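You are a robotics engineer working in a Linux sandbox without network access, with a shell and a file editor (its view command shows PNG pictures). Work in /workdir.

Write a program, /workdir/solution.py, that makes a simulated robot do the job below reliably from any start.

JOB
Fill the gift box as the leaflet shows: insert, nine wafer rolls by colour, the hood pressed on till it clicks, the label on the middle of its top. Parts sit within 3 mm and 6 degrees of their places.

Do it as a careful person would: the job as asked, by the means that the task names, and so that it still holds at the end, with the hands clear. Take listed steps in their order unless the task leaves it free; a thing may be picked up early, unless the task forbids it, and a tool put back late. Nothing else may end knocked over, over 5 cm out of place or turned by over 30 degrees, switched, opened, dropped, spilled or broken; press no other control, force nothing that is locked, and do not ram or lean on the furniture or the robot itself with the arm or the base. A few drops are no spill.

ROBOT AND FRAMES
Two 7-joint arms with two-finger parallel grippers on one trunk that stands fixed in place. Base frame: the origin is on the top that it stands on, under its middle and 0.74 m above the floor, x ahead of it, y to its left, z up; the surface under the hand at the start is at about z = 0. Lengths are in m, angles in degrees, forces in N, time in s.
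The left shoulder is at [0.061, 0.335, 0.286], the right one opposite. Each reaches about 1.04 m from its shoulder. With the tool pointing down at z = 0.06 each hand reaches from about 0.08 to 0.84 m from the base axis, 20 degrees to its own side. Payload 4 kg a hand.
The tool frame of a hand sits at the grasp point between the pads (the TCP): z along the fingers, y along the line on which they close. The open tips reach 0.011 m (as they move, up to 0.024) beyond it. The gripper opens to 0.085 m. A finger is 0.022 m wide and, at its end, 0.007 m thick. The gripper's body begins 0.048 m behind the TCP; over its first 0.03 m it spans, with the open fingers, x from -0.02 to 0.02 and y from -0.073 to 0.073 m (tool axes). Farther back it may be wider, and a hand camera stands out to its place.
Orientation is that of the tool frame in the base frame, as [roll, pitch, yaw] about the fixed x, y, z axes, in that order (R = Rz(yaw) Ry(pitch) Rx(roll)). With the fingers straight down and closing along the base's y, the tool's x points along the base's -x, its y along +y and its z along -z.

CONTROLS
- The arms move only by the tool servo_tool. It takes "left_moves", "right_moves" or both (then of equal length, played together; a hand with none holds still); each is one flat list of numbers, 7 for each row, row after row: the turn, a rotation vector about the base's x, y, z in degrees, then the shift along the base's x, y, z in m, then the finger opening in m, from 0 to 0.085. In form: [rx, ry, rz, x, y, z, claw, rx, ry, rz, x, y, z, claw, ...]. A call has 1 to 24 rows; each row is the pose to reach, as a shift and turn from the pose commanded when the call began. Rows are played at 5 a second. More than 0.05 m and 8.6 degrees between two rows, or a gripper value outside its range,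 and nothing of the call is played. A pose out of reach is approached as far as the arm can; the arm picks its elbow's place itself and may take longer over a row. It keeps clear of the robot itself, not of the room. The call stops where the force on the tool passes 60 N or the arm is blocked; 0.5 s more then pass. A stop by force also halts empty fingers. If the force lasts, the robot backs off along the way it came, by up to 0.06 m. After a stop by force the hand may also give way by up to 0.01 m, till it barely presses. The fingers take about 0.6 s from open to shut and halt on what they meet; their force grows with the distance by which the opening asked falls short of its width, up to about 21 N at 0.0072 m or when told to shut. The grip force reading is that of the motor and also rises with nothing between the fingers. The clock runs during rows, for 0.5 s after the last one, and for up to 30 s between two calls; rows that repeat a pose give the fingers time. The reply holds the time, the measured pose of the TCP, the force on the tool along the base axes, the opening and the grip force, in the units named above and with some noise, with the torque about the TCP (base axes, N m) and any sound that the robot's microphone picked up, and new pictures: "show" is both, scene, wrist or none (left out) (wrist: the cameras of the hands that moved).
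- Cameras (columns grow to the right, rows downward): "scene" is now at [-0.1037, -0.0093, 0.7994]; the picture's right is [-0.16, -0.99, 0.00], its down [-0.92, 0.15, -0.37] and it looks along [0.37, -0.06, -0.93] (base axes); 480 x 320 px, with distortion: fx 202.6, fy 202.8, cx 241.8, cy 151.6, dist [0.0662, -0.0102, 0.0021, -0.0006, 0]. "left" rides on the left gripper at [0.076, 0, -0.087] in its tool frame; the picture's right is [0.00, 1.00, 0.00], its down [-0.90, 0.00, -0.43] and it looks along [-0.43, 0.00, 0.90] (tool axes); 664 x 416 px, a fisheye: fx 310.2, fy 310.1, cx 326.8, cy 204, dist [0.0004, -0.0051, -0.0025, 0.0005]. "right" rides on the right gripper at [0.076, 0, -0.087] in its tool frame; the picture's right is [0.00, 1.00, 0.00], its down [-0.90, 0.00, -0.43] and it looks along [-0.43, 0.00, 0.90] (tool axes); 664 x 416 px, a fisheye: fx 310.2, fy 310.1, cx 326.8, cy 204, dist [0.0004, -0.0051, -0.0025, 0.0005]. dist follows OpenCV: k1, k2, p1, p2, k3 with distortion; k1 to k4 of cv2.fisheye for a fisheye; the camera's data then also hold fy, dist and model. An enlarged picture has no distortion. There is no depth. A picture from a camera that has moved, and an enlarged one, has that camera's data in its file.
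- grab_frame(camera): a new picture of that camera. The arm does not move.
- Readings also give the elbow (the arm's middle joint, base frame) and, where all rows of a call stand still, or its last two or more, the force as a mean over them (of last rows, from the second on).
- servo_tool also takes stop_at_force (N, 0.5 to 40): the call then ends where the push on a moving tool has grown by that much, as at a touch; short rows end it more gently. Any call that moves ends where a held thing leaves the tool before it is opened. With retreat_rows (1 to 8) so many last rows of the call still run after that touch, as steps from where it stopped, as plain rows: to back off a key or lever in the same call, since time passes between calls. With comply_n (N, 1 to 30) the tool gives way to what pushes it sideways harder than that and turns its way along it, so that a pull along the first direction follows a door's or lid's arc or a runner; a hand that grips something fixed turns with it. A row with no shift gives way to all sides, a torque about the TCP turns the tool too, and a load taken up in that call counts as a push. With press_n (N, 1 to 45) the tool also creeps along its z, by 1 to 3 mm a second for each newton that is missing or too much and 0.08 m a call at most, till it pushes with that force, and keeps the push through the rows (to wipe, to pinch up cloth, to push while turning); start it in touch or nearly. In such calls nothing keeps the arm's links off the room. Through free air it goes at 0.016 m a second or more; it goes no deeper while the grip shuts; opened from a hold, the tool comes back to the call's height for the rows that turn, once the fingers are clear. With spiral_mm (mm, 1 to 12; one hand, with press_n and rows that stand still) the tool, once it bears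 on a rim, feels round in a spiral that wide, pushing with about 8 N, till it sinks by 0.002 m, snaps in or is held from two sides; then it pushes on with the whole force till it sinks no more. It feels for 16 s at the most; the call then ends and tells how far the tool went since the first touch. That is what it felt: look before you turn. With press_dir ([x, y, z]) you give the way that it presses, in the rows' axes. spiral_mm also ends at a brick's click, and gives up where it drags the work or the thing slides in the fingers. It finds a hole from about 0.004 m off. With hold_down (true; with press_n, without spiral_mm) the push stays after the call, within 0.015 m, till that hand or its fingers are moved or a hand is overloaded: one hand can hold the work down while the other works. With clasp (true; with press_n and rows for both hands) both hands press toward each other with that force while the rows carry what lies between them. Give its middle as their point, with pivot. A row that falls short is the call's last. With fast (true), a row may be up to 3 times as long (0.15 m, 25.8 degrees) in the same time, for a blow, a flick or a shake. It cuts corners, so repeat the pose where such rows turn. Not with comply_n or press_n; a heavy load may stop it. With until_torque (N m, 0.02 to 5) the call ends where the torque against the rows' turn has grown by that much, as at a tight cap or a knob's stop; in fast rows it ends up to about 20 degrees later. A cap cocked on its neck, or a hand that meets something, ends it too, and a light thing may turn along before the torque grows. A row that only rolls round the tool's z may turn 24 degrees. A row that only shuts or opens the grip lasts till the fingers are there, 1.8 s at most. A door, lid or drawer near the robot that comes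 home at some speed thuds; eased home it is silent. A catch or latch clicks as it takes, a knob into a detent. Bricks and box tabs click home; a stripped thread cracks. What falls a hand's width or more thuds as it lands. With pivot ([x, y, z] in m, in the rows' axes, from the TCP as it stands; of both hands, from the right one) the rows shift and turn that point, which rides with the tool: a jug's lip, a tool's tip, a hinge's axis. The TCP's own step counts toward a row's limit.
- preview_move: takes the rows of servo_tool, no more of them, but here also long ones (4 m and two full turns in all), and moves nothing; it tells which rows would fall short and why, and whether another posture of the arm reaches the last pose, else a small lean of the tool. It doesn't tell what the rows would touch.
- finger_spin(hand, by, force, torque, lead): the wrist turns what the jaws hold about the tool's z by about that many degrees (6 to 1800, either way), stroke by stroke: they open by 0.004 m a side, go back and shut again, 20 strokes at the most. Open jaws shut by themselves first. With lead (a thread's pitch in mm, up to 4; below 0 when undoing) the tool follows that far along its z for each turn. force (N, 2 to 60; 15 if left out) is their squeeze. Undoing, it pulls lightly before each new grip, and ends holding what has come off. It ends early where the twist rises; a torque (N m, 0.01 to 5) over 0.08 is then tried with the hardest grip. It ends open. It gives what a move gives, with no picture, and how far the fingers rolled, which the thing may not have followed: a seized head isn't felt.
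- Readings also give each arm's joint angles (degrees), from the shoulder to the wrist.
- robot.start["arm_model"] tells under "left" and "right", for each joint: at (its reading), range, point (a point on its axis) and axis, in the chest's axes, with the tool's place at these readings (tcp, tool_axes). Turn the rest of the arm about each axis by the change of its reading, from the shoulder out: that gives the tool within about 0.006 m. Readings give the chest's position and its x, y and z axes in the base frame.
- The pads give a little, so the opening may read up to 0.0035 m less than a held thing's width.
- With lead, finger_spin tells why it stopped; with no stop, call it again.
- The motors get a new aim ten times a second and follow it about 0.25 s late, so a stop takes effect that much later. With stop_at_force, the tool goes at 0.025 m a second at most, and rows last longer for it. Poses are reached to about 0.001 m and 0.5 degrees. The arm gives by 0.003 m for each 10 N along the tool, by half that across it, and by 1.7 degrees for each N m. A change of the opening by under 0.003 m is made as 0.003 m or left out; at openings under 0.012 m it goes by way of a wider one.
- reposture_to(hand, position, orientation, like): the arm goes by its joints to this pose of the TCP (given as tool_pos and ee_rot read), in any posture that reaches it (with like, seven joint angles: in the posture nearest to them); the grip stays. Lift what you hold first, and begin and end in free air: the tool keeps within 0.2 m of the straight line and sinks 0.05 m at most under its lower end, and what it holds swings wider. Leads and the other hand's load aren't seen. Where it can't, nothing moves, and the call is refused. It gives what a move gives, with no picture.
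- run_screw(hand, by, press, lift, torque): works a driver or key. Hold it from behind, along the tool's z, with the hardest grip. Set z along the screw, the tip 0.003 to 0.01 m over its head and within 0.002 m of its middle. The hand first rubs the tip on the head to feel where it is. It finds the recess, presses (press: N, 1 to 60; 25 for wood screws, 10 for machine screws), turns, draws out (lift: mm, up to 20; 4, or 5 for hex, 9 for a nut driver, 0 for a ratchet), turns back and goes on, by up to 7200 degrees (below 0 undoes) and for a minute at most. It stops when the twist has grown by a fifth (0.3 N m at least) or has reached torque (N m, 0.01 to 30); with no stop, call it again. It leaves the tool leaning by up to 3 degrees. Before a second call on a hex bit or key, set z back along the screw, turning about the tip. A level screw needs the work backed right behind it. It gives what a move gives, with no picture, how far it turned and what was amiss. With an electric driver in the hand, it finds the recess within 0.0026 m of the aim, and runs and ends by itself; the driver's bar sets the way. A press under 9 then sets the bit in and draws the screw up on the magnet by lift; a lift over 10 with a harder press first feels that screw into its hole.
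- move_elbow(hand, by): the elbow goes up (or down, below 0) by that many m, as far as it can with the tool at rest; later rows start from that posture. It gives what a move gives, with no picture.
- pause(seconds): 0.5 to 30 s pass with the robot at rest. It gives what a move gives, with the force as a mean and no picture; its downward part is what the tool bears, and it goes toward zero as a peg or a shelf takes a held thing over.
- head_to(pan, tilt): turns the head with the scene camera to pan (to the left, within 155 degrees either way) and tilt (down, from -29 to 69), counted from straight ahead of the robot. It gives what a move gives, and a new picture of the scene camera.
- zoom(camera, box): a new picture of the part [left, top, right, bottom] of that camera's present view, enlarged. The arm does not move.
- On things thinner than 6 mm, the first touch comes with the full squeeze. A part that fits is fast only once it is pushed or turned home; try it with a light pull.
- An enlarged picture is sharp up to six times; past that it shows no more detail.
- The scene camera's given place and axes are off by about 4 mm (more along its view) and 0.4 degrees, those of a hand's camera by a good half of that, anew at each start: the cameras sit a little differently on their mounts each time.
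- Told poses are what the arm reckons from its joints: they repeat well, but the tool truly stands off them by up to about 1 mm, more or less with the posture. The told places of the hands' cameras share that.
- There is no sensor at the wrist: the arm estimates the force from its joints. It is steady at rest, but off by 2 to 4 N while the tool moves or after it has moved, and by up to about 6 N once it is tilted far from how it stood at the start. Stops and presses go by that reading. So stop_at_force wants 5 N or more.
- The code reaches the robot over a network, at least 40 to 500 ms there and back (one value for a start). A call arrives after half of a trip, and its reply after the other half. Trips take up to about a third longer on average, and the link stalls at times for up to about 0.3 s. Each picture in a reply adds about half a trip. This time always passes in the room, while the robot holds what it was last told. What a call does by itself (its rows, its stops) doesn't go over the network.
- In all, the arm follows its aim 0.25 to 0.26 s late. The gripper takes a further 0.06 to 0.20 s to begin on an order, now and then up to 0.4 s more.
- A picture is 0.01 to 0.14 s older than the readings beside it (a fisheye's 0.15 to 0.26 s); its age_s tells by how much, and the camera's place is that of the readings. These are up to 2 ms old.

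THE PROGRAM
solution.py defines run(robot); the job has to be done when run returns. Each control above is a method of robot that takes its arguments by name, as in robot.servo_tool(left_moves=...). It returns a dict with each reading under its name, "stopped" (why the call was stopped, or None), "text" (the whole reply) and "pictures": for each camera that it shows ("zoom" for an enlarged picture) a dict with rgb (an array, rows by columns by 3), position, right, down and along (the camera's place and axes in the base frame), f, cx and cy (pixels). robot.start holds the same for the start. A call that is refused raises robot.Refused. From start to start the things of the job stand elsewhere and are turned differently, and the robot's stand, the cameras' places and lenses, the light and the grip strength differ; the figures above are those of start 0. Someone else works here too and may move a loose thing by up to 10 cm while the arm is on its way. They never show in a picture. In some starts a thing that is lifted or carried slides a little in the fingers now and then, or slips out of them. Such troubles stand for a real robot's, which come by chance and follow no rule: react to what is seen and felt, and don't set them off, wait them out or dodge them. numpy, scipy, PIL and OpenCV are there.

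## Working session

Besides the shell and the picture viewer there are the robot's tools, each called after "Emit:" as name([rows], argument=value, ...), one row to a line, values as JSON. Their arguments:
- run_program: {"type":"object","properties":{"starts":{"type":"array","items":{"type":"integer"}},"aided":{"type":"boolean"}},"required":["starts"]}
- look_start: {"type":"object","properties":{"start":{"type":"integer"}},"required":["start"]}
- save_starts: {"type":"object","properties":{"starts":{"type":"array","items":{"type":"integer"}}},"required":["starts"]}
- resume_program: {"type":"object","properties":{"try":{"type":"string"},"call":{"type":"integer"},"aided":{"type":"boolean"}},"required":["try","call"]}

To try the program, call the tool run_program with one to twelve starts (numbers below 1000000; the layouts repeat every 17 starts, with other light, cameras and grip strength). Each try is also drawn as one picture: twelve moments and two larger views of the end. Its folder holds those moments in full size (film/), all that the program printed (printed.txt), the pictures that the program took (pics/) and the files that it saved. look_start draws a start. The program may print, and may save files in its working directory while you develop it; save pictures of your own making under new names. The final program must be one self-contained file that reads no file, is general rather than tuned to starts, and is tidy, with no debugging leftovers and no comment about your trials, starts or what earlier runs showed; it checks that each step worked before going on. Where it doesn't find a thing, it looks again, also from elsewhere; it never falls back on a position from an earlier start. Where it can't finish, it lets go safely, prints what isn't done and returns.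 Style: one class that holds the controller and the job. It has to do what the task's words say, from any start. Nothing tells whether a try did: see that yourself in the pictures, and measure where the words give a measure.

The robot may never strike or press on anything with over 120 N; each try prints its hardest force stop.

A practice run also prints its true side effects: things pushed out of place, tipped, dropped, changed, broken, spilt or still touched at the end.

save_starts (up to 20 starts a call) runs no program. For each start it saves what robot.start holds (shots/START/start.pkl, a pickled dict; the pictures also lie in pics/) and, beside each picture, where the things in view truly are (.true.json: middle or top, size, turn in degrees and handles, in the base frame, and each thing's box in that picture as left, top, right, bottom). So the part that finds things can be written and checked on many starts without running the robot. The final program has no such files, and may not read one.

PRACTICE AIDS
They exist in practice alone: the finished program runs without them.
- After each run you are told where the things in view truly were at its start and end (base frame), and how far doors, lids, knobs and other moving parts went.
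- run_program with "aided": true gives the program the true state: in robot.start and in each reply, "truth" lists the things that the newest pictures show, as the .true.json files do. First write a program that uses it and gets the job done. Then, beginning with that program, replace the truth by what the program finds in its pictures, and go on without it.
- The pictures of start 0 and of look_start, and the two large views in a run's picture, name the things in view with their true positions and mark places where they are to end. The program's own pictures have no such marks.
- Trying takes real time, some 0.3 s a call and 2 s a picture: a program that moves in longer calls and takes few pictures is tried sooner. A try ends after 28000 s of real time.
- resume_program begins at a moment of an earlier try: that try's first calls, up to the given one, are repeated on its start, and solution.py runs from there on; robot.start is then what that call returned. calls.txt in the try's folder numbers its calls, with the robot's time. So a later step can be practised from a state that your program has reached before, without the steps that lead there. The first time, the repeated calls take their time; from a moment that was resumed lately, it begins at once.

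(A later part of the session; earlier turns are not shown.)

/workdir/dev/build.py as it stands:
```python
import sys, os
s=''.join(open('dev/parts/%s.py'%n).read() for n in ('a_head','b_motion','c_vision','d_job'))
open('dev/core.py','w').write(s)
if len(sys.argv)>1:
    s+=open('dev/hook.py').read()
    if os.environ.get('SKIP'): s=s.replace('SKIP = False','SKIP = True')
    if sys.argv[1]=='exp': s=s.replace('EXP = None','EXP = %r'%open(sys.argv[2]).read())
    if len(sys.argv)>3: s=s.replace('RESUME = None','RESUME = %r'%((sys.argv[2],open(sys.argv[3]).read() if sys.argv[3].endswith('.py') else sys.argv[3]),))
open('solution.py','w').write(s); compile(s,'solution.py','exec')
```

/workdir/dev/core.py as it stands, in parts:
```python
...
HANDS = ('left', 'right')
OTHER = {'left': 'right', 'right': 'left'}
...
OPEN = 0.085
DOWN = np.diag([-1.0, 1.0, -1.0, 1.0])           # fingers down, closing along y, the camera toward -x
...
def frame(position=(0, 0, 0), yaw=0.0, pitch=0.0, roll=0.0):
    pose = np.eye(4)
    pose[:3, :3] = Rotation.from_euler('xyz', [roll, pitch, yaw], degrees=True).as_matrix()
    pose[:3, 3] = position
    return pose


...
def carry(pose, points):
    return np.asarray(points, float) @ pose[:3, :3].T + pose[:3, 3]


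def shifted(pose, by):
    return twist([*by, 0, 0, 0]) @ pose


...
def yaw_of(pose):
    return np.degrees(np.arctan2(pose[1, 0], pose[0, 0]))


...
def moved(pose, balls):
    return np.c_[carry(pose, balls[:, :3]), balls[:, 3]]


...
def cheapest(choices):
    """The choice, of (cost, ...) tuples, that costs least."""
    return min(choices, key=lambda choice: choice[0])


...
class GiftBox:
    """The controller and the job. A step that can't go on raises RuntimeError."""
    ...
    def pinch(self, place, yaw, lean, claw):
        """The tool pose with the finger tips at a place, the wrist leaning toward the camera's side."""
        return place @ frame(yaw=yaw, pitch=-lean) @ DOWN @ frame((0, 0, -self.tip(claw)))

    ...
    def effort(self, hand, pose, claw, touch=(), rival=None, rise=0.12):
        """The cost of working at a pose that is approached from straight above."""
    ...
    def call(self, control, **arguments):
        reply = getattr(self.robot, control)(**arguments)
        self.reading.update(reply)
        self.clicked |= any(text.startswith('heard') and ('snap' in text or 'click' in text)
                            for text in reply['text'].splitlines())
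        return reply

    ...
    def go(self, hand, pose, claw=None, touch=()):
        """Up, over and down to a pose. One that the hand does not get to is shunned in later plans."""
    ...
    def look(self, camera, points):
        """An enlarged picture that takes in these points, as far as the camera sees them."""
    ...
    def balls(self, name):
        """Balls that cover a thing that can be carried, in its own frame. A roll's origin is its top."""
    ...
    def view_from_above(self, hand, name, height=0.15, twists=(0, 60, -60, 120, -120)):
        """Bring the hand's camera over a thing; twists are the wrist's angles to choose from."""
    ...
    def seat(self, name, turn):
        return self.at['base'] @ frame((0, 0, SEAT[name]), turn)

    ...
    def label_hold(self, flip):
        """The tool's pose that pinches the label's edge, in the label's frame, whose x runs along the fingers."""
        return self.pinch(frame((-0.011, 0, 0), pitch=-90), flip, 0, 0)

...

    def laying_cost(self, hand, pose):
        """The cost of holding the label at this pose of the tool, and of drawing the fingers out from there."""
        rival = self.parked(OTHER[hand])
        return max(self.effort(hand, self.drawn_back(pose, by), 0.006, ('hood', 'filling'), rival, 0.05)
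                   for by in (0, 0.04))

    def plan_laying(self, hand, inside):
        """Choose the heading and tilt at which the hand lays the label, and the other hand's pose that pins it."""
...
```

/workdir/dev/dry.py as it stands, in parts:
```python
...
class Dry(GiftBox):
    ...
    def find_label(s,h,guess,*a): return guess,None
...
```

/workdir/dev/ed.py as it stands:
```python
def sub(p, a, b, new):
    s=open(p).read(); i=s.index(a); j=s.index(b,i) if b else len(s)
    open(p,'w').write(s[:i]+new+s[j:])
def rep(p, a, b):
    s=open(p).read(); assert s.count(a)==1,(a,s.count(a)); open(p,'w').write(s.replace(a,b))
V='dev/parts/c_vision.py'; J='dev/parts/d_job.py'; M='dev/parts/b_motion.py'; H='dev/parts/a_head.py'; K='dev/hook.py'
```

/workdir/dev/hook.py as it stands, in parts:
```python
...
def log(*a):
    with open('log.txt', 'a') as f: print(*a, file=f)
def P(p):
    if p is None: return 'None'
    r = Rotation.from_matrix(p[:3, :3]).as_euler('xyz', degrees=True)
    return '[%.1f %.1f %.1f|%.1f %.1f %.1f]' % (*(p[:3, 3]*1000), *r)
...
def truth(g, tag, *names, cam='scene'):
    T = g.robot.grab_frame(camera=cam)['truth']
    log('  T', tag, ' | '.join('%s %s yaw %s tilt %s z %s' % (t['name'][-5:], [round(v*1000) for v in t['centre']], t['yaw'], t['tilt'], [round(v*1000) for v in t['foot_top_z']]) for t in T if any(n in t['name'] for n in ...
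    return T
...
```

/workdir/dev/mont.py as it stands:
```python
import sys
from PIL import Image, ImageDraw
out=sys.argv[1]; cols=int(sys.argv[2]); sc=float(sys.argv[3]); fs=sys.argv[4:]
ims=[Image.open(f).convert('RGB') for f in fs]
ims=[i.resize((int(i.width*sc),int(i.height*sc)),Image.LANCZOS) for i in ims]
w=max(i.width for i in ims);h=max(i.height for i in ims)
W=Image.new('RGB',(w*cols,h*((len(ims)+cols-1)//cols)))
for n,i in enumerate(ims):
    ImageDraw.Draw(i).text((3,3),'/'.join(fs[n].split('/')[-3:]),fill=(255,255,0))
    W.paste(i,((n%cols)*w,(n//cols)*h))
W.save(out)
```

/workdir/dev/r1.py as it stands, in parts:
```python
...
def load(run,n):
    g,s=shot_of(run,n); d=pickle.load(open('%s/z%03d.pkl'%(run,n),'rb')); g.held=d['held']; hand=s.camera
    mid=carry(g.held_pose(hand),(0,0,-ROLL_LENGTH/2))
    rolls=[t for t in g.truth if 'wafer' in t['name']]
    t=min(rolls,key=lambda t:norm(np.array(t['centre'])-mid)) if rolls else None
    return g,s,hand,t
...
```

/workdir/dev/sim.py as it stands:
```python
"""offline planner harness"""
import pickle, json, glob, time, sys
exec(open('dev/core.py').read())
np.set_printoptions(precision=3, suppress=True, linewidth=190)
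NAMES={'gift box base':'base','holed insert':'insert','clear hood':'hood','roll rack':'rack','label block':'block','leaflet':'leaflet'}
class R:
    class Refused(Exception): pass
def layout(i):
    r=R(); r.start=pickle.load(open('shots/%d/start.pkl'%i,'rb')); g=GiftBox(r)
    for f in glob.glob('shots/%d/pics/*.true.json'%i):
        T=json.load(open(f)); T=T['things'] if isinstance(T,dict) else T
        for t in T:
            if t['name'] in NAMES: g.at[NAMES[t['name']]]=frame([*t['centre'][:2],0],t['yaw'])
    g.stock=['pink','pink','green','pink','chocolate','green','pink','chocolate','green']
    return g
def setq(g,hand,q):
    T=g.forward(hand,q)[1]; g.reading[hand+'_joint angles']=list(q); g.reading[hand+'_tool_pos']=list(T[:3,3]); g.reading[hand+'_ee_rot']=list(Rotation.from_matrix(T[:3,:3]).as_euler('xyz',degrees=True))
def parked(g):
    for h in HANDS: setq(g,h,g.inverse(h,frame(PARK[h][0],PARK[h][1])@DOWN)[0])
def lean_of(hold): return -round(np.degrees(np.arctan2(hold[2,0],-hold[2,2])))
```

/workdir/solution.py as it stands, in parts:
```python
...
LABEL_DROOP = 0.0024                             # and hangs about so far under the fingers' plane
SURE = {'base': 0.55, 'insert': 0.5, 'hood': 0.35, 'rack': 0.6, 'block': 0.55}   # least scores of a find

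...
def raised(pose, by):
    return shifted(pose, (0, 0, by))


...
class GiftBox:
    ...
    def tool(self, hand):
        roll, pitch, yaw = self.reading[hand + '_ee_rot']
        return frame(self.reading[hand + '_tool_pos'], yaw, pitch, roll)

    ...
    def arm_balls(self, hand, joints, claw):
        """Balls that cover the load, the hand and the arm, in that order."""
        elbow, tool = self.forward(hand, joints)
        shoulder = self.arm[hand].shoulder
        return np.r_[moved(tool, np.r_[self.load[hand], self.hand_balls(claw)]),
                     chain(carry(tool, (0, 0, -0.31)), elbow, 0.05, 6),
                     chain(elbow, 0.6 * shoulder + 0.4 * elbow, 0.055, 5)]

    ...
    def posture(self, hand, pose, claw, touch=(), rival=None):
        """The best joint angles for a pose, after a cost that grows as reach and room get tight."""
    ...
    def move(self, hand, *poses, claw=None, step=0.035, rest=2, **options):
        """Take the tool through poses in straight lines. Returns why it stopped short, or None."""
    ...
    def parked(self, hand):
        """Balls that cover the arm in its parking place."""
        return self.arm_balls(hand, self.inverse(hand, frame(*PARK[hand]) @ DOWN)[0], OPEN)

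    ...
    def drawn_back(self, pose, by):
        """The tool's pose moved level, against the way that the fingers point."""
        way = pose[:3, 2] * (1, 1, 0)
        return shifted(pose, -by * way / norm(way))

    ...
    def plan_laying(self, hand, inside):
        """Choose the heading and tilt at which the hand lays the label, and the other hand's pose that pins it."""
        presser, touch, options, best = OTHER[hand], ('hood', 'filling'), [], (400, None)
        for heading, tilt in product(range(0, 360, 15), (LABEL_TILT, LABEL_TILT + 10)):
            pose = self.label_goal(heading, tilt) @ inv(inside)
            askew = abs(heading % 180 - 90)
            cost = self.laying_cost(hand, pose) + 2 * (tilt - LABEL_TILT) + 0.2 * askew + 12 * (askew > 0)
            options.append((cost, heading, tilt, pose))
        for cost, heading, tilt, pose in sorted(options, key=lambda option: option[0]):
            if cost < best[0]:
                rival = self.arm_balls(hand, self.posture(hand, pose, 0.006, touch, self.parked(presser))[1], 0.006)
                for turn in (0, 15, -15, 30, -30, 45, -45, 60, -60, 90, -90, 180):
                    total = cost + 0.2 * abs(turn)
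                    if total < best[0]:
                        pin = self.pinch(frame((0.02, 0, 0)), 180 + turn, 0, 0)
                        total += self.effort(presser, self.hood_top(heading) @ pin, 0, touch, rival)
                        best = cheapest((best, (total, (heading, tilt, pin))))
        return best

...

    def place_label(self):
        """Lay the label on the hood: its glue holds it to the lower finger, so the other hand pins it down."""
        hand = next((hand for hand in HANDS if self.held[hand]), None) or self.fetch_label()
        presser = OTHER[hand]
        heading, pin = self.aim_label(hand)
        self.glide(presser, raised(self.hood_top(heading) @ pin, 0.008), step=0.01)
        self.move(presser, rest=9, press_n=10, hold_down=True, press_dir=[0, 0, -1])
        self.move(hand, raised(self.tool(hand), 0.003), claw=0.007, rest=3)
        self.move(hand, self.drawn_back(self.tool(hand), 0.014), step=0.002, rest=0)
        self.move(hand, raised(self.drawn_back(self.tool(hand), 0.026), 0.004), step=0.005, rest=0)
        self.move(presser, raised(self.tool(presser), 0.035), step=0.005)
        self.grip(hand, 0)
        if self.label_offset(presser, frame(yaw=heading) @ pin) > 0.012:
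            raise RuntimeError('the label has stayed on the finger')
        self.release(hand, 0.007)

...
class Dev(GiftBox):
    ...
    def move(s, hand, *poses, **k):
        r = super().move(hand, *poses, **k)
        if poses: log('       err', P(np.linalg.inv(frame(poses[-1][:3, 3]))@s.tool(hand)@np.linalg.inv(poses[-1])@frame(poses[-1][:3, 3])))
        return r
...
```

```bash
cd /workdir && cat > /tmp/e4.py <<'EOF'
exec(open('dev/ed.py').read())
rep(H,"SURE = {","LABEL_RISE = 0.024                               # let go, its near edge may stay up to so high\nSURE = {")
rep(J,"""                rival = self.arm_balls(hand, self.posture(hand, pose, 0.006, touch, self.parked(presser))[1], 0.006)
""","""                balls = self.arm_balls(hand, self.posture(hand, pose, 0.006, touch, self.parked(presser))[1], 0.006)
                rival = np.r_[balls, balls + (0, 0, LABEL_RISE, 0)]
""")
rep(J,"""    def place_label(self):
""","""    def smooth_label(self, hand):
        \"\"\"Draw the fingers out from under the pinned label, and press its loose part down with them.\"\"\"
        laid = self.tool(hand)
        clear = self.drawn_back(laid, 0.04)
        self.move(hand, raised(laid, 0.003), claw=0.007, rest=3)
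        self.move(hand, raised(self.drawn_back(laid, 0.014), 0.003), step=0.002, rest=0)
        self.move(hand, raised(clear, 0.007), raised(clear, LABEL_RISE), raised(laid, LABEL_RISE), step=0.005)
        self.move(hand, raised(laid, -0.001), step=0.002, stop_at_force=5)
        self.move(hand, raised(laid, 0.01), raised(clear, 0.01), step=0.005, rest=0)

    def place_label(self):
""")
sub(J,"        self.move(hand, raised(self.tool(hand), 0.003), claw=0.007, rest=3)","        self.move(presser, raised(self.tool(presser), 0.035)","        self.smooth_label(hand)\n")
EOF
python /tmp/e4.py; python dev/build.py; grep -n -A14 "def place_label" solution.py; bash dev/dry.sh "0 1 2 3 4 5 6 7" "8 9 10 11 12 13 14 15 16" 2>&1 | cut -c1-150 | tail -20; cat dev/dry.sh; wc -l dev/dry.py
```

```text
1585:    def place_label(self):
1586-        """Lay the label on the hood: its glue holds it to the lower finger, so the other hand pins it down."""
1587-        hand = next((hand for hand in HANDS if self.held[hand]), None) or self.fetch_label()
1588-        presser = OTHER[hand]
1589-        heading, pin = self.aim_label(hand)
1590-        self.glide(presser, raised(self.hood_top(heading) @ pin, 0.008), step=0.01)
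1591-        self.move(presser, rest=9, press_n=10, hold_down=True, press_dir=[0, 0, -1])
1592-        self.smooth_label(hand)
1593-        self.move(presser, raised(self.tool(presser), 0.035), step=0.005)
1594-        self.grip(hand, 0)
1595-        if self.label_offset(presser, frame(yaw=heading) @ pin) > 0.012:
1596-            raise RuntimeError('the label has stayed on the finger')
1597-        self.release(hand, 0.007)
1598-
1599-    def press_label(self):
0  FAIL label, pressing the  ['the hands cannot meet over the hood.']   571s/22s
1  FAIL label, pressing the  ['the hands cannot meet over the hood.']  {'r hood put_down': -24, 'r hood release': -24} 578s/22s
2  FAIL label, pressing the  ['the hands cannot meet over the hood.']   586s/23s
3  FAIL label, pressing the  ['the hands cannot meet over the hood.']   573s/26s
4  FAIL label, pressing the  ['the hands cannot meet over the hood.']   591s/22s
5  FAIL label, pressing the  ['the hands cannot meet over the hood.']   587s/14s
6  FAIL label, pressing the  ['the hands cannot meet over the hood.']   548s/15s
7  FAIL label, pressing the  ['the hands cannot meet over the hood.']   552s/19s
8  FAIL label, pressing the  ['the hands cannot meet over the hood.']   590s/17s
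9  FAIL label, pressing the  ['the hands cannot meet over the hood.']  {'l hood put_down': -14, 'l hood release': -14} 594s/26s
10  FAIL label, pressing the  ['the hands cannot meet over the hood.']   594s/23s
11  FAIL label, pressing the  ['the hands cannot meet over the hood.']   577s/16s
12  FAIL label, pressing the  ['the hands cannot meet over the hood.']   573s/15s
13  FAIL label, pressing the  ['the hands cannot meet over the hood.']   627s/22s
14  FAIL label, pressing the  ['the hands cannot meet over the hood.']  {'l hood put_down': -44, 'l hood release': -44} 612s/17s
15  FAIL label, pressing the  ['the hands cannot meet over the hood.']   540s/17s
16  FAIL label, pressing the  ['the hands cannot meet over the hood.']   598s/17s
plain OK: 0 of 17
# dry.sh "args1" "args2": two rehearsal processes; prints only what is not plain OK
(timeout 3000 python dev/dry.py $1 > /tmp/a.txt 2>&1 & timeout 3000 python dev/dry.py $2 > /tmp/b.txt 2>&1; wait); cat /tmp/a.txt /tmp/b.txt | grep -vE "OK +[0-9]+s/" | sed 's/Trouble: //g' | cut -c1-260; echo "plain OK: $(cat /tmp/a.txt /tmp/b.txt | grep -cE 'OK +[0-9]+s/') of $(cat /tmp/a.txt /tmp/b.txt | wc -l)"
58 dev/dry.py
```

```bash
cd /workdir && python - <<'EOF'
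exec(open('dev/ed.py').read())
rep(J,"rival = np.r_[balls, balls + (0, 0, LABEL_RISE, 0)]","rival = np.r_[balls, balls[len(self.load[hand]):] + (0, 0, LABEL_RISE, 0)]")
EOF
python dev/build.py; bash dev/dry.sh "0 1 2 3 4 5 6 7" "8 9 10 11 12 13 14 15 16" 2>&1 | cut -c1-150 | tail -20; cat dev/dry.py | cut -c1-260
```

```text
0  OK   {'l rival smooth_label': -6} 682s/22s
1  OK   {'r rival smooth_label': -7} 669s/15s
2  OK   {'l rival smooth_label': -7} 698s/14s
3  OK   {'l rival smooth_label': -7} 681s/20s
4  OK   {'l rival smooth_label': -7} 703s/18s
5  OK   {'l rival smooth_label': -6} 698s/16s
6  OK   {'l rival smooth_label': -7} 661s/17s
7  FAIL label, pressing the  ['the hands cannot meet over the hood.']   552s/22s
8  OK   {'r rival smooth_label': -6} 715s/11s
9  OK   {'l rival smooth_label': -7} 672s/25s
10  OK   {'l rival smooth_label': -7} 706s/17s
11  OK   {'l rival smooth_label': -7} 690s/16s
12  OK   {'l rival smooth_label': -6} 683s/16s
13  OK   {'l rival smooth_label': -7} 738s/18s
14  OK   {'l rival smooth_label': -7} 686s/19s
15  OK   {'l rival smooth_label': -7} 651s/20s
16  OK   {'l rival smooth_label': -6} 721s/24s
plain OK: 0 of 17
"""kinematic rehearsal of the whole job with perfect sight:  dry.py layouts... [J=jitter seed] """
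exec(open('dev/sim.py').read())
import os
class Dry(GiftBox):
    def call(s, control, **k):
        if control=='reposture_to':
            h=k['hand']; s.t+=abs(s.joints(h)-k['like']).max()/20+1; setq(s,h,np.array(k['like'])); s.true[h]=s.tool(h)
        elif control=='servo_tool':
            h='left' if 'left_moves' in k else 'right'; rows=np.reshape(k[h+'_moves'],(-1,7)); start=s.tool(h); s.t+=.2*len(rows)+.7
            for r in rows:
                p=twist([0,0,0,*np.radians(r[:3])])@start; p[:3,3]=start[:3,3]+r[3:6]
                if k.get('stop_at_force',0)>15: s.clicked=True; continue
                qs=s.inverse(h,p)
                if not qs: s.notes.add('noIK %s %s'%(h,s.where())); continue
                q=min(qs,key=lambda q:abs(q-s.joints(h)).sum())
                if abs(q-s.joints(h)).max()>60: s.notes.add('jump %s %s'%(h,s.where()))
                setq(s,h,q); s.reading[h+'_tool_pos']=list(p[:3,3]); s.reading[h+'_ee_rot']=list(Rotation.from_matrix(p[:3,:3]).as_euler('xyz',degrees=True))
                names=list(s.obstacles())+['rival']; gp=s.gaps(h,q,r[6],('table','base','insert','hood','block','stock','filling','rack'))
                if gp.min()<-.001:
                    key='%s %s %s'%(h[0],names[gp.argmin()],s.where()); s.hits[key]=min(s.hits.get(key,0),round(gp.min()*1000))
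            s.reading[h+'_finger_gap']=rows[-1][6]
        return dict(stopped=None,text='',pictures={'scene':None})
    def where(s):
        f=sys._getframe(); out=[]
        while f: out.append(f.f_code.co_name); f=f.f_back
        return [n for n in out if n not in('where','call','move','glide','grip','go','rise','feel')][0]
    def unfold(s): parked(s); s.aim={h:s.tool(h)[:3,3] for h in HANDS}
    def look(s,*a): return None
    def hide(s,*a): pass
    hide_solid=hide
    def survey(s):
        for h in HANDS: s.park(h)
        if not s.at: s.at=dict(s.world); s.stock=['pink','pink','green','pink','chocolate','green','pink','chocolate','green']
    def measure(s,*a,**k): pass
    def measure_box(s,*a): return True
    def fit(s,shots,name,pose,*a): return pose,1.
    def fit_insert(s,shot,pose,*a): return pose,1.
    def fit_held(s,*a): return True
    def holds(s,h): return bool(s.held[h])
    def roll_slide(s,*a): return 0
    def see_roll_top(s,h,c,place,r): return frame(place)
    def find_label(s,h,guess,*a): return guess,None
def jitter(g,W,seed):
    """someone moves one loose thing by up to 10 cm to a free place"""
    rng=np.random.default_rng(seed); name=rng.choice(['insert','hood','base','block'] if 'N' not in os.environ else [os.environ['N']]); g.at=dict(W)
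    for _ in range(500):
        a=rng.uniform(0,6.28); d=rng.uniform(.04,.1); p=frame(W[name][:3,3]+(d*np.cos(a),d*np.sin(a),0),yaw_of(W[name])+rng.uniform(-15,15))
        b=moved(p,g.balls(name))
        if p[0,3]>.14 and min(clearance(b,*box) for n,box in g.obstacles().items() if n not in(name,'table'))>.015: W[name]=p; break
    g.at={}; return '%s %s'%(name,np.round(W[name][:2,3]*1000))
if __name__=='__main__':
  import io, contextlib
  for a in sys.argv[1:]:
    i,_,seed=a.partition(':'); i=int(i); g0=layout(i); g=Dry(g0.robot); g.world=g0.at; g.t=0; g.notes=set(); g.hits={}; g.true={}; t=time.time()
    tag=jitter(g,g.world,int(seed)*17+i) if seed else ''
    out=io.StringIO()
    with contextlib.redirect_stdout(out): g.run()
    L=out.getvalue().splitlines(); print(a,tag,'OK' if 'filled' in L[-1] else 'FAIL '+L[-1][10:30],sorted(set(L[:-1])) or '',g.notes or '',g.hits or '','%ds/%ds'%(g.t,time.time()-t),flush=True)
```

```bash
cd /workdir && cat > dev/p9.py <<'EOF'
import sys; A=sys.argv[1:]; sys.argv=sys.argv[:1]
exec(open('dev/dry.py').read().split("if __name__")[0])
for a in A:
    i=int(a); g=layout(i); g.at['insert']=g.seat('insert',0); g.at['hood']=g.seat('hood',0); g.filled=set(range(9)); g.stock=[]; parked(g); row=[]
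    for rise in (0,.018,.024):
        LABEL_RISE=rise; o=[]
        for hand in HANDS:
            for flip in (90,-90):
                c,p=g.plan_laying(hand,inv(g.label_hold(flip)))
                o.append('%3d'%c+('/%d/%+4d'%(p[1],(yaw_of(p[2]@DOWN)+360)%360-180) if p else ' '*8))
        row.append(' '.join(o))
    print('%2d'%i,' | '.join(row),flush=True)
EOF
(python dev/p9.py 0 1 2 3 4 5 6 7 > /tmp/a.txt & python dev/p9.py 8 9 10 11 12 13 14 15 16 > /tmp/b.txt; wait); cat /tmp/a.txt /tmp/b.txt
```

```text
 0  75/20/ -15  75/20/ -15 130/30/  +0 130/30/  +0 |  80/20/ -15  80/20/ -15 140/30/ +30 140/30/ +30 |  81/20/ -15  81/20/ -15 142/30/ +30 148/30/ -30
 1 112/30/  +0 112/30/  +0  35/20/  +0  35/20/  +0 | 122/30/ +30 122/30/ +30  39/20/  +0  39/20/  +0 | 124/30/ +30 124/30/ -30  40/20/  +0  40/20/  +0
 2  36/20/  +0  36/20/  +0 134/30/  +0 134/30/  +0 |  39/20/  +0  39/20/  +0 143/30/ -30 143/30/ -30 |  40/20/  +0  40/20/  +0 147/30/ +30 145/30/ -30
 3 114/30/  +0 114/30/  +0 111/30/  +0 111/30/  +0 | 122/30/ -30 122/30/ -30 121/30/ +30 121/30/ +30 | 126/30/ +30 124/30/ -30 123/30/ +30 141/30/ -30
 4  37/20/  +0  37/20/  +0  74/20/  +0  74/20/  +0 |  40/20/  +0  40/20/  +0  77/20/  +0  77/20/  +0 |  41/20/  +0  41/20/  +0  78/20/  +0  78/20/  +0
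 5  74/20/ +14  74/20/ +14  58/20/  +0  58/20/  +0 |  80/20/ +14  80/20/ +14  62/20/  +0  62/20/  +0 |  80/20/ +14  81/20/ +14  63/20/  +0  63/20/  +0
 6  95/30/  +0  94/30/  +0 129/30/  +0 129/30/  +0 | 103/30/ -30 103/30/ -30 139/30/ +30 139/30/ +30 | 106/30/ +30 105/30/ -30 141/30/ +30 147/30/ -30
 7 138/30/ -30 138/30/ -30  90/30/ +30  90/30/ +30 | 146/30/ -30 146/30/ -30  98/30/ +30  98/30/ +30 | 148/30/ +30 148/30/ -30 100/30/ +30 101/30/ -30
 8 115/30/ +30 115/30/ +30  38/20/  +0  38/20/  +0 | 123/30/ -30 123/30/ -30  41/20/  +0  41/20/  +0 | 125/30/ +30 125/30/ -30  42/20/  +0  42/20/  +0
 9  37/20/  +0  37/20/  +0  74/20/  +0  74/20/  +0 |  40/20/  +0  40/20/  +0  77/20/  +0  77/20/  +0 |  41/20/  +0  41/20/  +0  78/20/  +0  78/20/  +0
10  58/20/  +0  58/20/  +0  57/20/  +0  57/20/  +0 |  61/20/  +0  61/20/  +0  60/20/  +0  60/20/  +0 |  62/20/  +0  62/20/  +0  61/20/  +0  61/20/  +0
11  64/20/  +0  64/20/  +0 138/30/  +0 138/30/  +0 |  67/20/  +0  67/20/  +0 147/30/ -30 147/30/ -30 |  68/20/  +0  68/20/  +0 150/30/ +30 148/30/ -30
12  75/20/ +14  74/20/ +14  62/20/ -15  62/20/ -15 |  80/20/ +14  80/20/ +14  68/20/ -15  68/20/ -15 |  81/20/ +14  80/20/ +14  68/20/ -15  68/20/ -15
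13  49/20/  +0  50/20/  +0 138/30/ -30 138/30/ -30 |  53/20/  +0  53/20/  +0 146/30/ -30 146/30/ -30 |  54/20/  +0  54/20/  +0 148/30/ +30 148/30/ -30
14  35/20/  +0  35/20/  +0  56/20/  +0  56/20/  +0 |  38/20/  +0  38/20/  +0  60/20/  +0  60/20/  +0 |  39/20/  +0  39/20/  +0  61/20/  +0  61/20/  +0
15  39/20/ -15  39/20/ -15 115/30/  +0 115/30/  +0 |  45/20/ -15  45/20/ -15 124/30/ -30 124/30/ -30 |  45/20/ -15  45/20/ -15 127/30/ +30 125/30/ -30
16  57/20/  +0  57/20/  +0  36/20/  +0  36/20/  +0 |  61/20/  +0  61/20/  +0  39/20/  +0  39/20/  +0 |  62/20/  +0  61/20/  +0  40/20/  +0  40/20/  +0
```

```bash
cd /workdir && cat > /tmp/e5.py <<'EOF'
exec(open('dev/ed.py').read())
rep(H,"LABEL_RISE = 0.024                               # let go, its near edge may stay up to so high\n","")
rep(J,"rival = np.r_[balls, balls[len(self.load[hand]):] + (0, 0, LABEL_RISE, 0)]","rival = np.r_[balls, moved(self.over_label(pose) @ inv(pose), balls[len(self.load[hand]):])]")
rep(J,"""    def laying_cost(self""","""    def over_label(self, pose):
        \"\"\"The tool's pose above a label that it has let go at this pose, clear of an edge that stays up.\"\"\"
        return raised(self.drawn_back(pose, 0.006), 0.02)

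    def laying_cost(self""")
rep(J,"""        self.move(hand, raised(clear, 0.007), raised(clear, LABEL_RISE), raised(laid, LABEL_RISE), step=0.005)
        self.move(hand, raised(laid, -0.001), step=0.002, stop_at_force=5)
        self.move(hand, raised(laid, 0.01), raised(clear, 0.01), step=0.005, rest=0)
""","""        self.move(hand, raised(clear, 0.007), self.over_label(clear), self.over_label(laid), step=0.005)
        self.move(hand, raised(laid, 0.008), raised(laid, -0.002), step=0.002, stop_at_force=5)
        self.move(hand, raised(laid, 0.008), raised(clear, 0.008), step=0.005, rest=0)
""")
rep('dev/dry.py',"    def find_label(","    def smooth_label(s,h): s.load[h]=np.zeros((0,4)); GiftBox.smooth_label(s,h)\n    def find_label(")
rep('dev/p9.py',"for rise in (0,.018,.024):","for rise in (0,-.0024,-.005):")
rep('dev/p9.py',"inv(g.label_hold(flip))","inv(g.label_hold(flip))@frame((0,0,rise))")
EOF
python /tmp/e5.py; python dev/build.py; (python dev/p9.py 3 6 > /tmp/a.txt & python dev/p9.py 7 0 > /tmp/b.txt; wait); cat /tmp/a.txt /tmp/b.txt
```

```text
 3 114/30/ -30 114/30/ -30 113/30/ +30 113/30/ +30 | 114/30/ -30 113/30/ -30 111/30/ +30 112/30/ +30 | 104/20/  +0 103/20/  +0 103/20/  +0 103/20/  +0
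 6  95/30/ -30  95/30/ -30 131/30/ +30 131/30/ +30 |  96/30/ -30  95/30/ -30 126/30/ +30 127/30/ +30 |  98/30/ -30  97/30/ -30 124/30/ +30 124/30/ +30
 7 138/30/ -30 138/30/ -30  90/30/ +30  90/30/ +30 | 134/30/ +30 133/30/ -30  91/30/ +30  92/30/ -30 | 130/30/ +30 130/30/ -30  94/30/ +30  95/30/ -30
 0  75/20/ -15  75/20/ -15 132/30/ +30 132/30/ +30 |  73/20/ -15  73/20/ -15 127/30/ +30 128/30/ +30 |  74/20/ -15  74/20/ -15 125/30/ +30 125/30/ +30
```

```bash
cd /workdir && ls runs/054_start2003/s*hood*.pkl && cat > dev/e12.py <<'EOF'
g.aim={h:g.tool(h)[:3,3] for h in HANDS}; g.claw={h:min(g.reading[h+'_finger_gap'],OPEN) for h in HANDS}
g.lens['scene']=g.call('head_to',pan=0,tilt=60)['pictures']['scene']
T=truth(g,'','hood'); t=[t for t in T if 'hood' in t['name']][0]; log(t)
g.at['hood']=frame((*t['centre'][:2],0),t['yaw'])
pts=np.array(t['centre'])+np.array(list(product((-.11,.11),(-.11,.11),(0,))))
g.look('scene',pts)
for h,z in (('left',.15),('right',.2)):
    g.view_from_above(h,'hood',z); g.look(h,pts)
EOF
python dev/build.py dev /workdir/$(ls runs/054_start2003/s*place_hood.pkl) dev/e12.py
```

```text
runs/054_start2003/s269_place_hood.pkl
runs/054_start2003/s290_press_hood.pkl
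```

Emit:
resume_program(try="053_start2003", call=285, aided=true)

```text
start 2003: the program ran to its end; ended at 540 s after 13 calls; force stops 0; side effects: none; picture: runs/062_start2003/film.png
truly, at the start (base frame, m): gift box base middle [0.32, 0.041, 0.01], turned -10.0 degrees; holed insert middle [0.243, 0.205, 0.015], turned -96.0 degrees; pink wafer roll middle [0.261, -0.17, 0.048], turned -89.0 degrees; pink wafer roll middle [0.262, -0.222, 0.048], turned -89.0 degrees; pink wafer roll middle [0.262, -0.274, 0.048], turned -89.0 degrees; pink wafer roll middle [0.311, -0.169, 0.048], turned -89.0 degrees; chocolate wafer roll middle [0.312, -0.221, 0.048], turned -89.0 degrees; chocolate wafer roll middle [0.312, -0.273, 0.048], turned -89.0 degrees; green wafer roll middle [0.361, -0.169, 0.048], turned -89.0 degrees; green wafer roll middle [0.362, -0.221, 0.048], turned -89.0 degrees; green wafer roll middle [0.362, -0.273, 0.048], turned -89.0 degrees; gift label middle [0.433, 0.047, 0.046], turned -91.0 degrees; clear hood middle [0.356, 0.249, 0.043], turned -93.0 degrees; leaflet middle [0.608, -0.006, 0.133], turned -91.0 degrees; label block middle [0.459, 0.046, 0.023], turned -91.0 degrees; roll rack middle [0.312, -0.221, 0.015], turned -89.0 degrees
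truly, at the end (base frame, m): gift box base middle [0.321, 0.04, 0.01], turned -10.0 degrees; holed insert middle [0.321, 0.04, 0.019], turned -10.0 degrees; pink wafer roll middle [0.307, 0.054, 0.047], turned -68.0 degrees; pink wafer roll middle [0.382, 0.017, 0.047], turned -69.0 degrees; pink wafer roll middle [0.255, 0.038, 0.047], turned -55.0 degrees; pink wafer roll middle [0.339, 0.049, 0.047], turned -69.0 degrees; chocolate wafer roll middle [0.287, 0.033, 0.047], turned -55.0 degrees; chocolate wafer roll middle [0.35, 0.022, 0.047], turned -55.0 degrees; green wafer roll middle [0.37, 0.043, 0.047], turned -69.0 degrees; green wafer roll middle [0.319, 0.027, 0.047], turned -55.0 degrees; green wafer roll middle [0.276, 0.06, 0.047], turned -39.0 degrees; gift label middle [0.433, 0.047, 0.046], turned -91.0 degrees; clear hood middle [0.262, 0.292, 0.03], turned -165.0 degrees; tea towel middle [0.274, 0.569, 0.023], its own corners [[0.337, 0.671, 0.034], [0.222, 0.653, 0.001], [0.267, 0.522, 0.058], [0.371, 0.506, 0.005]], 26% lying open; label block middle [0.459, 0.046, 0.023], turned -91.0 degrees
```

```bash
cd /workdir && grep -E "^\{|  T" runs/062_start2003/log.txt | cut -c1-320; python dev/mont.py /tmp/m.png 3 0.75 runs/062_start2003/z*.png
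```

```text
  T   hood [262, 292, 30] yaw -165.0 tilt 90 z [0, 60]
{'name': 'clear hood', 'centre': [0.262, 0.292, 0.03], 'size': [0.173, 0.06, 0.086], 'yaw': -165.0, 'tilt': 90, 'foot_top_z': [0.0, 0.06]}
```

View /tmp/m.png

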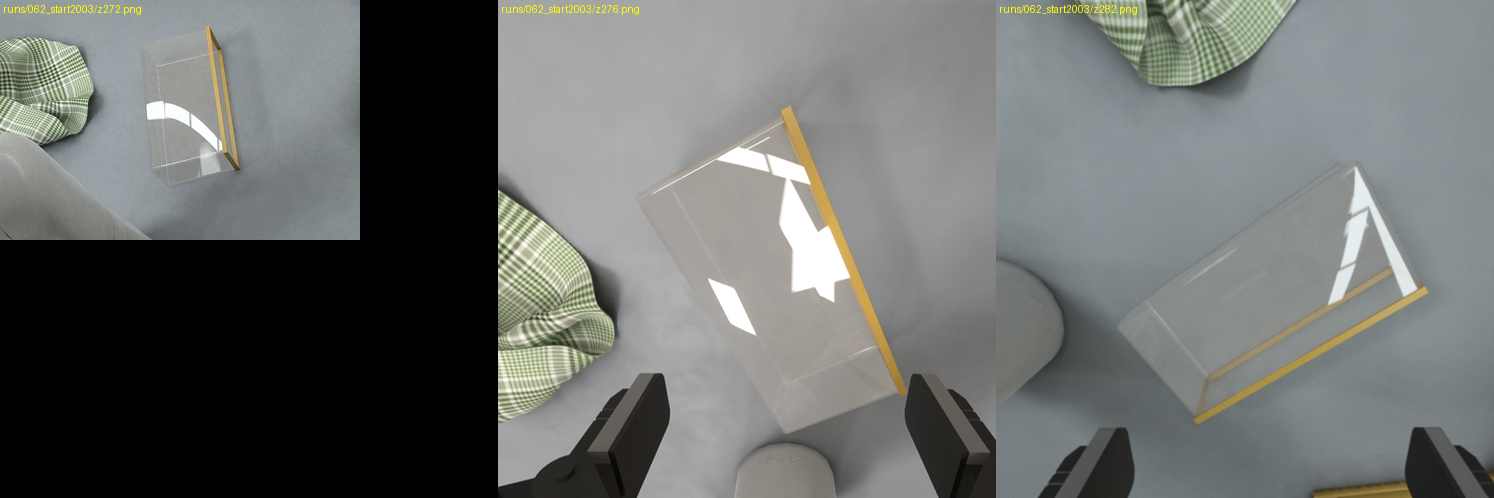

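```bash
cd /workdir && cat > dev/e12.py <<'EOF'
g.aim={h:g.tool(h)[:3,3] for h in HANDS}; g.claw={h:min(g.reading[h+'_finger_gap'],OPEN) for h in HANDS}
def T(tag): return [t for t in truth(g,tag,'hood') if 'hood' in t['name']]
t=T('')[0]
rim=frame((*t['centre'][:2],0),t['yaw'])@frame((0,.043,0)); log(P(rim))
g.at['hood']=rim@frame((0,-.043,0))
claw=.05
def at(theta,yaw,press=.0015,s=.008):
    q=carry(rim@frame(roll=-theta),(0,-s,.06-press))
    return g.pinch(frame(q,yaw_of(rim))@frame((0,.011,0)),yaw,0,claw)
ch=[(max(g.effort(h,at(th,yaw),claw,('hood',),g.parked(OTHER[h])) for th in (0,70)),h,yaw) for h in HANDS for yaw in (90,-90)]; log(ch)
_,h,yaw=cheapest(ch)
g.go(h,raised(at(0,yaw),.02),claw)
g.move(h,raised(at(0,yaw),-.002),step=.002,stop_at_force=5)
for th in ((10,20),(30,),(40,),(50,),(57,),(64,),(72,)):
    g.move(h,*[at(x,yaw) for x in th],step=.005); T(th)
g.move(h,shifted(at(72,yaw),.03*rim[:3,1]),step=.01); g.rise(h); T('end')
EOF
python dev/build.py dev /workdir/runs/054_start2003/s269_place_hood.pkl dev/e12.py
```

```text
(no output)
```

Emit:
resume_program(try="053_start2003", call=285, aided=true)

```text
start 2003: the program ran to its end; ended at 548 s after 22 calls; force stops 0; side effects: none; picture: runs/063_start2003/film.png
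truly, at the start (base frame, m): gift box base middle [0.32, 0.041, 0.01], turned -10.0 degrees; holed insert middle [0.243, 0.205, 0.015], turned -96.0 degrees; pink wafer roll middle [0.261, -0.17, 0.048], turned -89.0 degrees; pink wafer roll middle [0.262, -0.222, 0.048], turned -89.0 degrees; pink wafer roll middle [0.262, -0.274, 0.048], turned -89.0 degrees; pink wafer roll middle [0.311, -0.169, 0.048], turned -89.0 degrees; chocolate wafer roll middle [0.312, -0.221, 0.048], turned -89.0 degrees; chocolate wafer roll middle [0.312, -0.273, 0.048], turned -89.0 degrees; green wafer roll middle [0.361, -0.169, 0.048], turned -89.0 degrees; green wafer roll middle [0.362, -0.221, 0.048], turned -89.0 degrees; green wafer roll middle [0.362, -0.273, 0.048], turned -89.0 degrees; gift label middle [0.433, 0.047, 0.046], turned -91.0 degrees; clear hood middle [0.356, 0.249, 0.043], turned -93.0 degrees; leaflet middle [0.608, -0.006, 0.133], turned -91.0 degrees; label block middle [0.459, 0.046, 0.023], turned -91.0 degrees; roll rack middle [0.312, -0.221, 0.015], turned -89.0 degrees
truly, at the end (base frame, m): gift box base middle [0.321, 0.04, 0.01], turned -10.0 degrees; holed insert middle [0.321, 0.04, 0.019], turned -10.0 degrees; pink wafer roll middle [0.307, 0.054, 0.047], turned -68.0 degrees; pink wafer roll middle [0.382, 0.017, 0.047], turned -69.0 degrees; pink wafer roll middle [0.255, 0.038, 0.047], turned -55.0 degrees; pink wafer roll middle [0.339, 0.049, 0.047], turned -69.0 degrees; chocolate wafer roll middle [0.287, 0.033, 0.047], turned -55.0 degrees; chocolate wafer roll middle [0.35, 0.022, 0.047], turned -55.0 degrees; green wafer roll middle [0.37, 0.043, 0.047], turned -69.0 degrees; green wafer roll middle [0.319, 0.027, 0.047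], turned -55.0 degrees; green wafer roll middle [0.276, 0.06, 0.047], turned -39.0 degrees; gift label middle [0.433, 0.047, 0.046], turned -91.0 degrees; clear hood middle [0.261, 0.29, 0.03], turned -165.0 degrees; label block middle [0.459, 0.046, 0.023], turned -91.0 degrees; tea towel middle [0.274, 0.569, 0.023], its own corners [[0.337, 0.671, 0.034], [0.222, 0.653, 0.001], [0.267, 0.522, 0.058], [0.371, 0.506, 0.005]], 26% lying open; leaflet middle [0.608, -0.006, 0.133], turned -91.0 degrees
```

```bash
cd /workdir && grep -v "^       err" runs/063_start2003/log.txt | cut -c1-170
```

```text
  T   hood [262, 292, 30] yaw -165.0 tilt 90 z [0, 60]
[273.1 250.5 0.0|0.0 0.0 -165.0]
[(inf, 'left', 90), (inf, 'left', -90), (np.float64(24.066153418798002), 'right', 90), (np.float64(24.104308736800853), 'right', -90)]
  #271 523s ser r [320.0, -340.0, 350.0] [179.7, 0.0, -0.1] F [-0.1, 2.0, 0.6] g 50.5 0.0   
  #272 526s rep r [273.9, 247.9, 147.1] [179.8, -0.1, 104.9] F [0.5, 0.0, 1.0] g 50.5 0.0 [68, 49, -1, 60, 1, 70, 34]  
  #273 528s ser r [273.9, 247.1, 99.1] [-180.0, 0.2, 105.1] F [1.1, -0.7, 1.7] g 50.5 0.0   
  #274 531s ser r [274.0, 247.9, 80.8] [-180.0, 0.2, 105.1] F [1.4, -0.4, 3.0] g 50.5 0.3 {'stop_at_force': 5} STOP stopped in row 13 (right hand): the force on the tool 
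  #275 534s ser r [279.7, 227.8, 79.5] [180.0, 0.0, 105.1] F [-0.5, 1.9, 2.9] g 50.5 0.1   
  T (10, 20)  hood [265, 281, 41] yaw -165.0 tilt 73 z [0, 82]
  #277 536s ser r [282.4, 217.4, 76.5] [180.0, 0.1, 105.1] F [0.9, 1.7, 2.2] g 50.5 0.2   
  T (30,)  hood [267, 273, 46] yaw -165.0 tilt 63 z [0, 93]
  #279 537s ser r [283.4, 210.3, 69.9] [-180.0, -0.2, 104.8] F [1.1, 2.1, 0.1] g 50.5 0.0   
  T (40,)  hood [261, 290, 30] yaw -165.0 tilt 90 z [0, 60]
  #281 539s ser r [285.8, 201.3, 64.5] [-180.0, -0.2, 104.8] F [1.8, 1.6, 0.8] g 50.5 0.0   
  T (50,)  hood [261, 290, 30] yaw -165.0 tilt 90 z [0, 60]
  #283 541s ser r [287.3, 196.4, 59.3] [-179.9, 0.3, 105.4] F [0.8, 1.3, 0.8] g 50.5 0.0   
  T (57,)  hood [261, 290, 30] yaw -165.0 tilt 90 z [0, 60]
  #285 542s ser r [288.4, 192.4, 53.6] [180.0, -0.2, 104.9] F [0.2, 1.7, -0.2] g 50.5 0.0   
  T (64,)  hood [261, 290, 30] yaw -165.0 tilt 90 z [0, 60]
  #287 544s ser r [289.5, 188.6, 46.1] [180.0, -0.2, 104.9] F [1.0, 1.5, -1.2] g 50.5 0.0   
  T (72,)  hood [261, 290, 30] yaw -165.0 tilt 90 z [0, 60]
  #289 546s ser r [297.0, 159.5, 45.9] [-179.9, 0.3, 104.9] F [1.0, 2.2, -0.6] g 50.5 0.0   
  #290 548s ser r [297.3, 159.2, 146.8] [-179.9, 0.3, 104.9] F [1.0, 0.2, 0.1] g 50.5 0.0   
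  T end  hood [261, 290, 30] yaw -165.0 tilt 90 z [0, 60]
```

```bash
cd /workdir && sed -i 's/press=.0015,s=.008/press=.0035,s=.016/; s/g.move(h,raised(at(0,yaw),-.002),step=.002,stop_at_force=5)/g.move(h,at(0,yaw),step=.002)/' dev/e12.py && python dev/build.py dev /workdir/runs/054_start2003/s269_place_hood.pkl dev/e12.py
```

```text
(no output)
```

Emit:
resume_program(try="053_start2003", call=285, aided=true)

```text
start 2003: the program ran to its end; ended at 548 s after 22 calls; force stops 0; side effects: none; picture: runs/064_start2003/film.png
truly, at the start (base frame, m): gift box base middle [0.32, 0.041, 0.01], turned -10.0 degrees; holed insert middle [0.243, 0.205, 0.015], turned -96.0 degrees; pink wafer roll middle [0.261, -0.17, 0.048], turned -89.0 degrees; pink wafer roll middle [0.262, -0.222, 0.048], turned -89.0 degrees; pink wafer roll middle [0.262, -0.274, 0.048], turned -89.0 degrees; pink wafer roll middle [0.311, -0.169, 0.048], turned -89.0 degrees; chocolate wafer roll middle [0.312, -0.221, 0.048], turned -89.0 degrees; chocolate wafer roll middle [0.312, -0.273, 0.048], turned -89.0 degrees; green wafer roll middle [0.361, -0.169, 0.048], turned -89.0 degrees; green wafer roll middle [0.362, -0.221, 0.048], turned -89.0 degrees; green wafer roll middle [0.362, -0.273, 0.048], turned -89.0 degrees; gift label middle [0.433, 0.047, 0.046], turned -91.0 degrees; clear hood middle [0.356, 0.249, 0.043], turned -93.0 degrees; leaflet middle [0.608, -0.006, 0.133], turned -91.0 degrees; label block middle [0.459, 0.046, 0.023], turned -91.0 degrees; roll rack middle [0.312, -0.221, 0.015], turned -89.0 degrees
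truly, at the end (base frame, m): gift box base middle [0.321, 0.04, 0.01], turned -10.0 degrees; holed insert middle [0.321, 0.04, 0.019], turned -10.0 degrees; pink wafer roll middle [0.307, 0.054, 0.047], turned -68.0 degrees; pink wafer roll middle [0.382, 0.017, 0.047], turned -69.0 degrees; pink wafer roll middle [0.255, 0.038, 0.047], turned -55.0 degrees; pink wafer roll middle [0.339, 0.049, 0.047], turned -69.0 degrees; chocolate wafer roll middle [0.287, 0.033, 0.047], turned -55.0 degrees; chocolate wafer roll middle [0.35, 0.022, 0.047], turned -55.0 degrees; green wafer roll middle [0.37, 0.043, 0.047], turned -69.0 degrees; green wafer roll middle [0.319, 0.027, 0.047], turned -55.0 degrees; green wafer roll middle [0.276, 0.06, 0.047], turned -39.0 degrees; gift label middle [0.433, 0.047, 0.046], turned -91.0 degrees; clear hood middle [0.272, 0.249, 0.043], turned -165.0 degrees; label block middle [0.459, 0.046, 0.023], turned -91.0 degrees; tea towel middle [0.274, 0.569, 0.023], its own corners [[0.337, 0.671, 0.034], [0.222, 0.653, 0.001], [0.267, 0.522, 0.058], [0.371, 0.506, 0.005]], 26% lying open; leaflet middle [0.608, -0.006, 0.133], turned -91.0 degrees
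```

```bash
cd /workdir && grep -v "^       err" runs/064_start2003/log.txt | tail -n +7 | cut -c1-100
```

```text
  #274 531s ser r [271.8, 255.4, 80.7] [-180.0, 0.2, 104.9] F [1.5, -1.5, 5.8] g 50.8 0.7   
  #275 534s ser r [276.9, 238.0, 82.5] [180.0, -0.2, 105.0] F [0.1, 2.1, 8.3] g 50.8 1.3   
  T (10, 20)  hood [264, 281, 41] yaw -165.0 tilt 73 z [0, 82]
  #277 536s ser r [281.4, 224.4, 79.8] [-179.9, -0.3, 105.1] F [1.6, -1.5, 12.8] g 47.7 2.3   
  T (30,)  hood [269, 273, 48] yaw -164.0 tilt 58 z [0, 96]
  #279 538s ser r [280.9, 216.0, 65.6] [-180.0, 0.5, 105.2] F [-0.1, 1.4, -0.4] g 49.6 0.1  STOP sto
  T (40,)  hood [269, 261, 51] yaw -162.0 tilt 21 z [0, 102]
  #281 539s ser r [284.2, 208.2, 68.9] [179.9, 0.0, 105.2] F [1.0, 0.1, 0.1] g 49.6 0.0   
  T (50,)  hood [272, 249, 43] yaw -165.0 tilt 0 z [0, 86]
  #283 541s ser r [286.0, 202.2, 65.1] [179.9, 0.0, 104.7] F [0.5, 0.8, 0.4] g 49.6 0.0   
  T (57,)  hood [272, 249, 43] yaw -165.0 tilt 0 z [0, 86]
  #285 543s ser r [287.2, 197.3, 59.9] [-179.8, -0.1, 105.1] F [0.1, 1.5, -0.1] g 49.6 0.0   
  T (64,)  hood [272, 249, 43] yaw -165.0 tilt 0 z [0, 86]
  #287 544s ser r [288.9, 192.7, 53.9] [-179.8, -0.1, 105.1] F [0.8, 1.0, -1.0] g 49.6 0.0   
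  T (72,)  hood [272, 249, 43] yaw -165.0 tilt 0 z [0, 86]
  #289 546s ser r [296.7, 163.5, 53.4] [179.7, 0.1, 105.1] F [1.5, 2.8, -0.6] g 49.6 0.0   
  #290 548s ser r [296.3, 162.8, 147.1] [179.7, 0.1, 105.1] F [1.1, -0.4, 0.2] g 49.6 0.2   
  T end  hood [272, 249, 43] yaw -165.0 tilt 0 z [0, 86]
```

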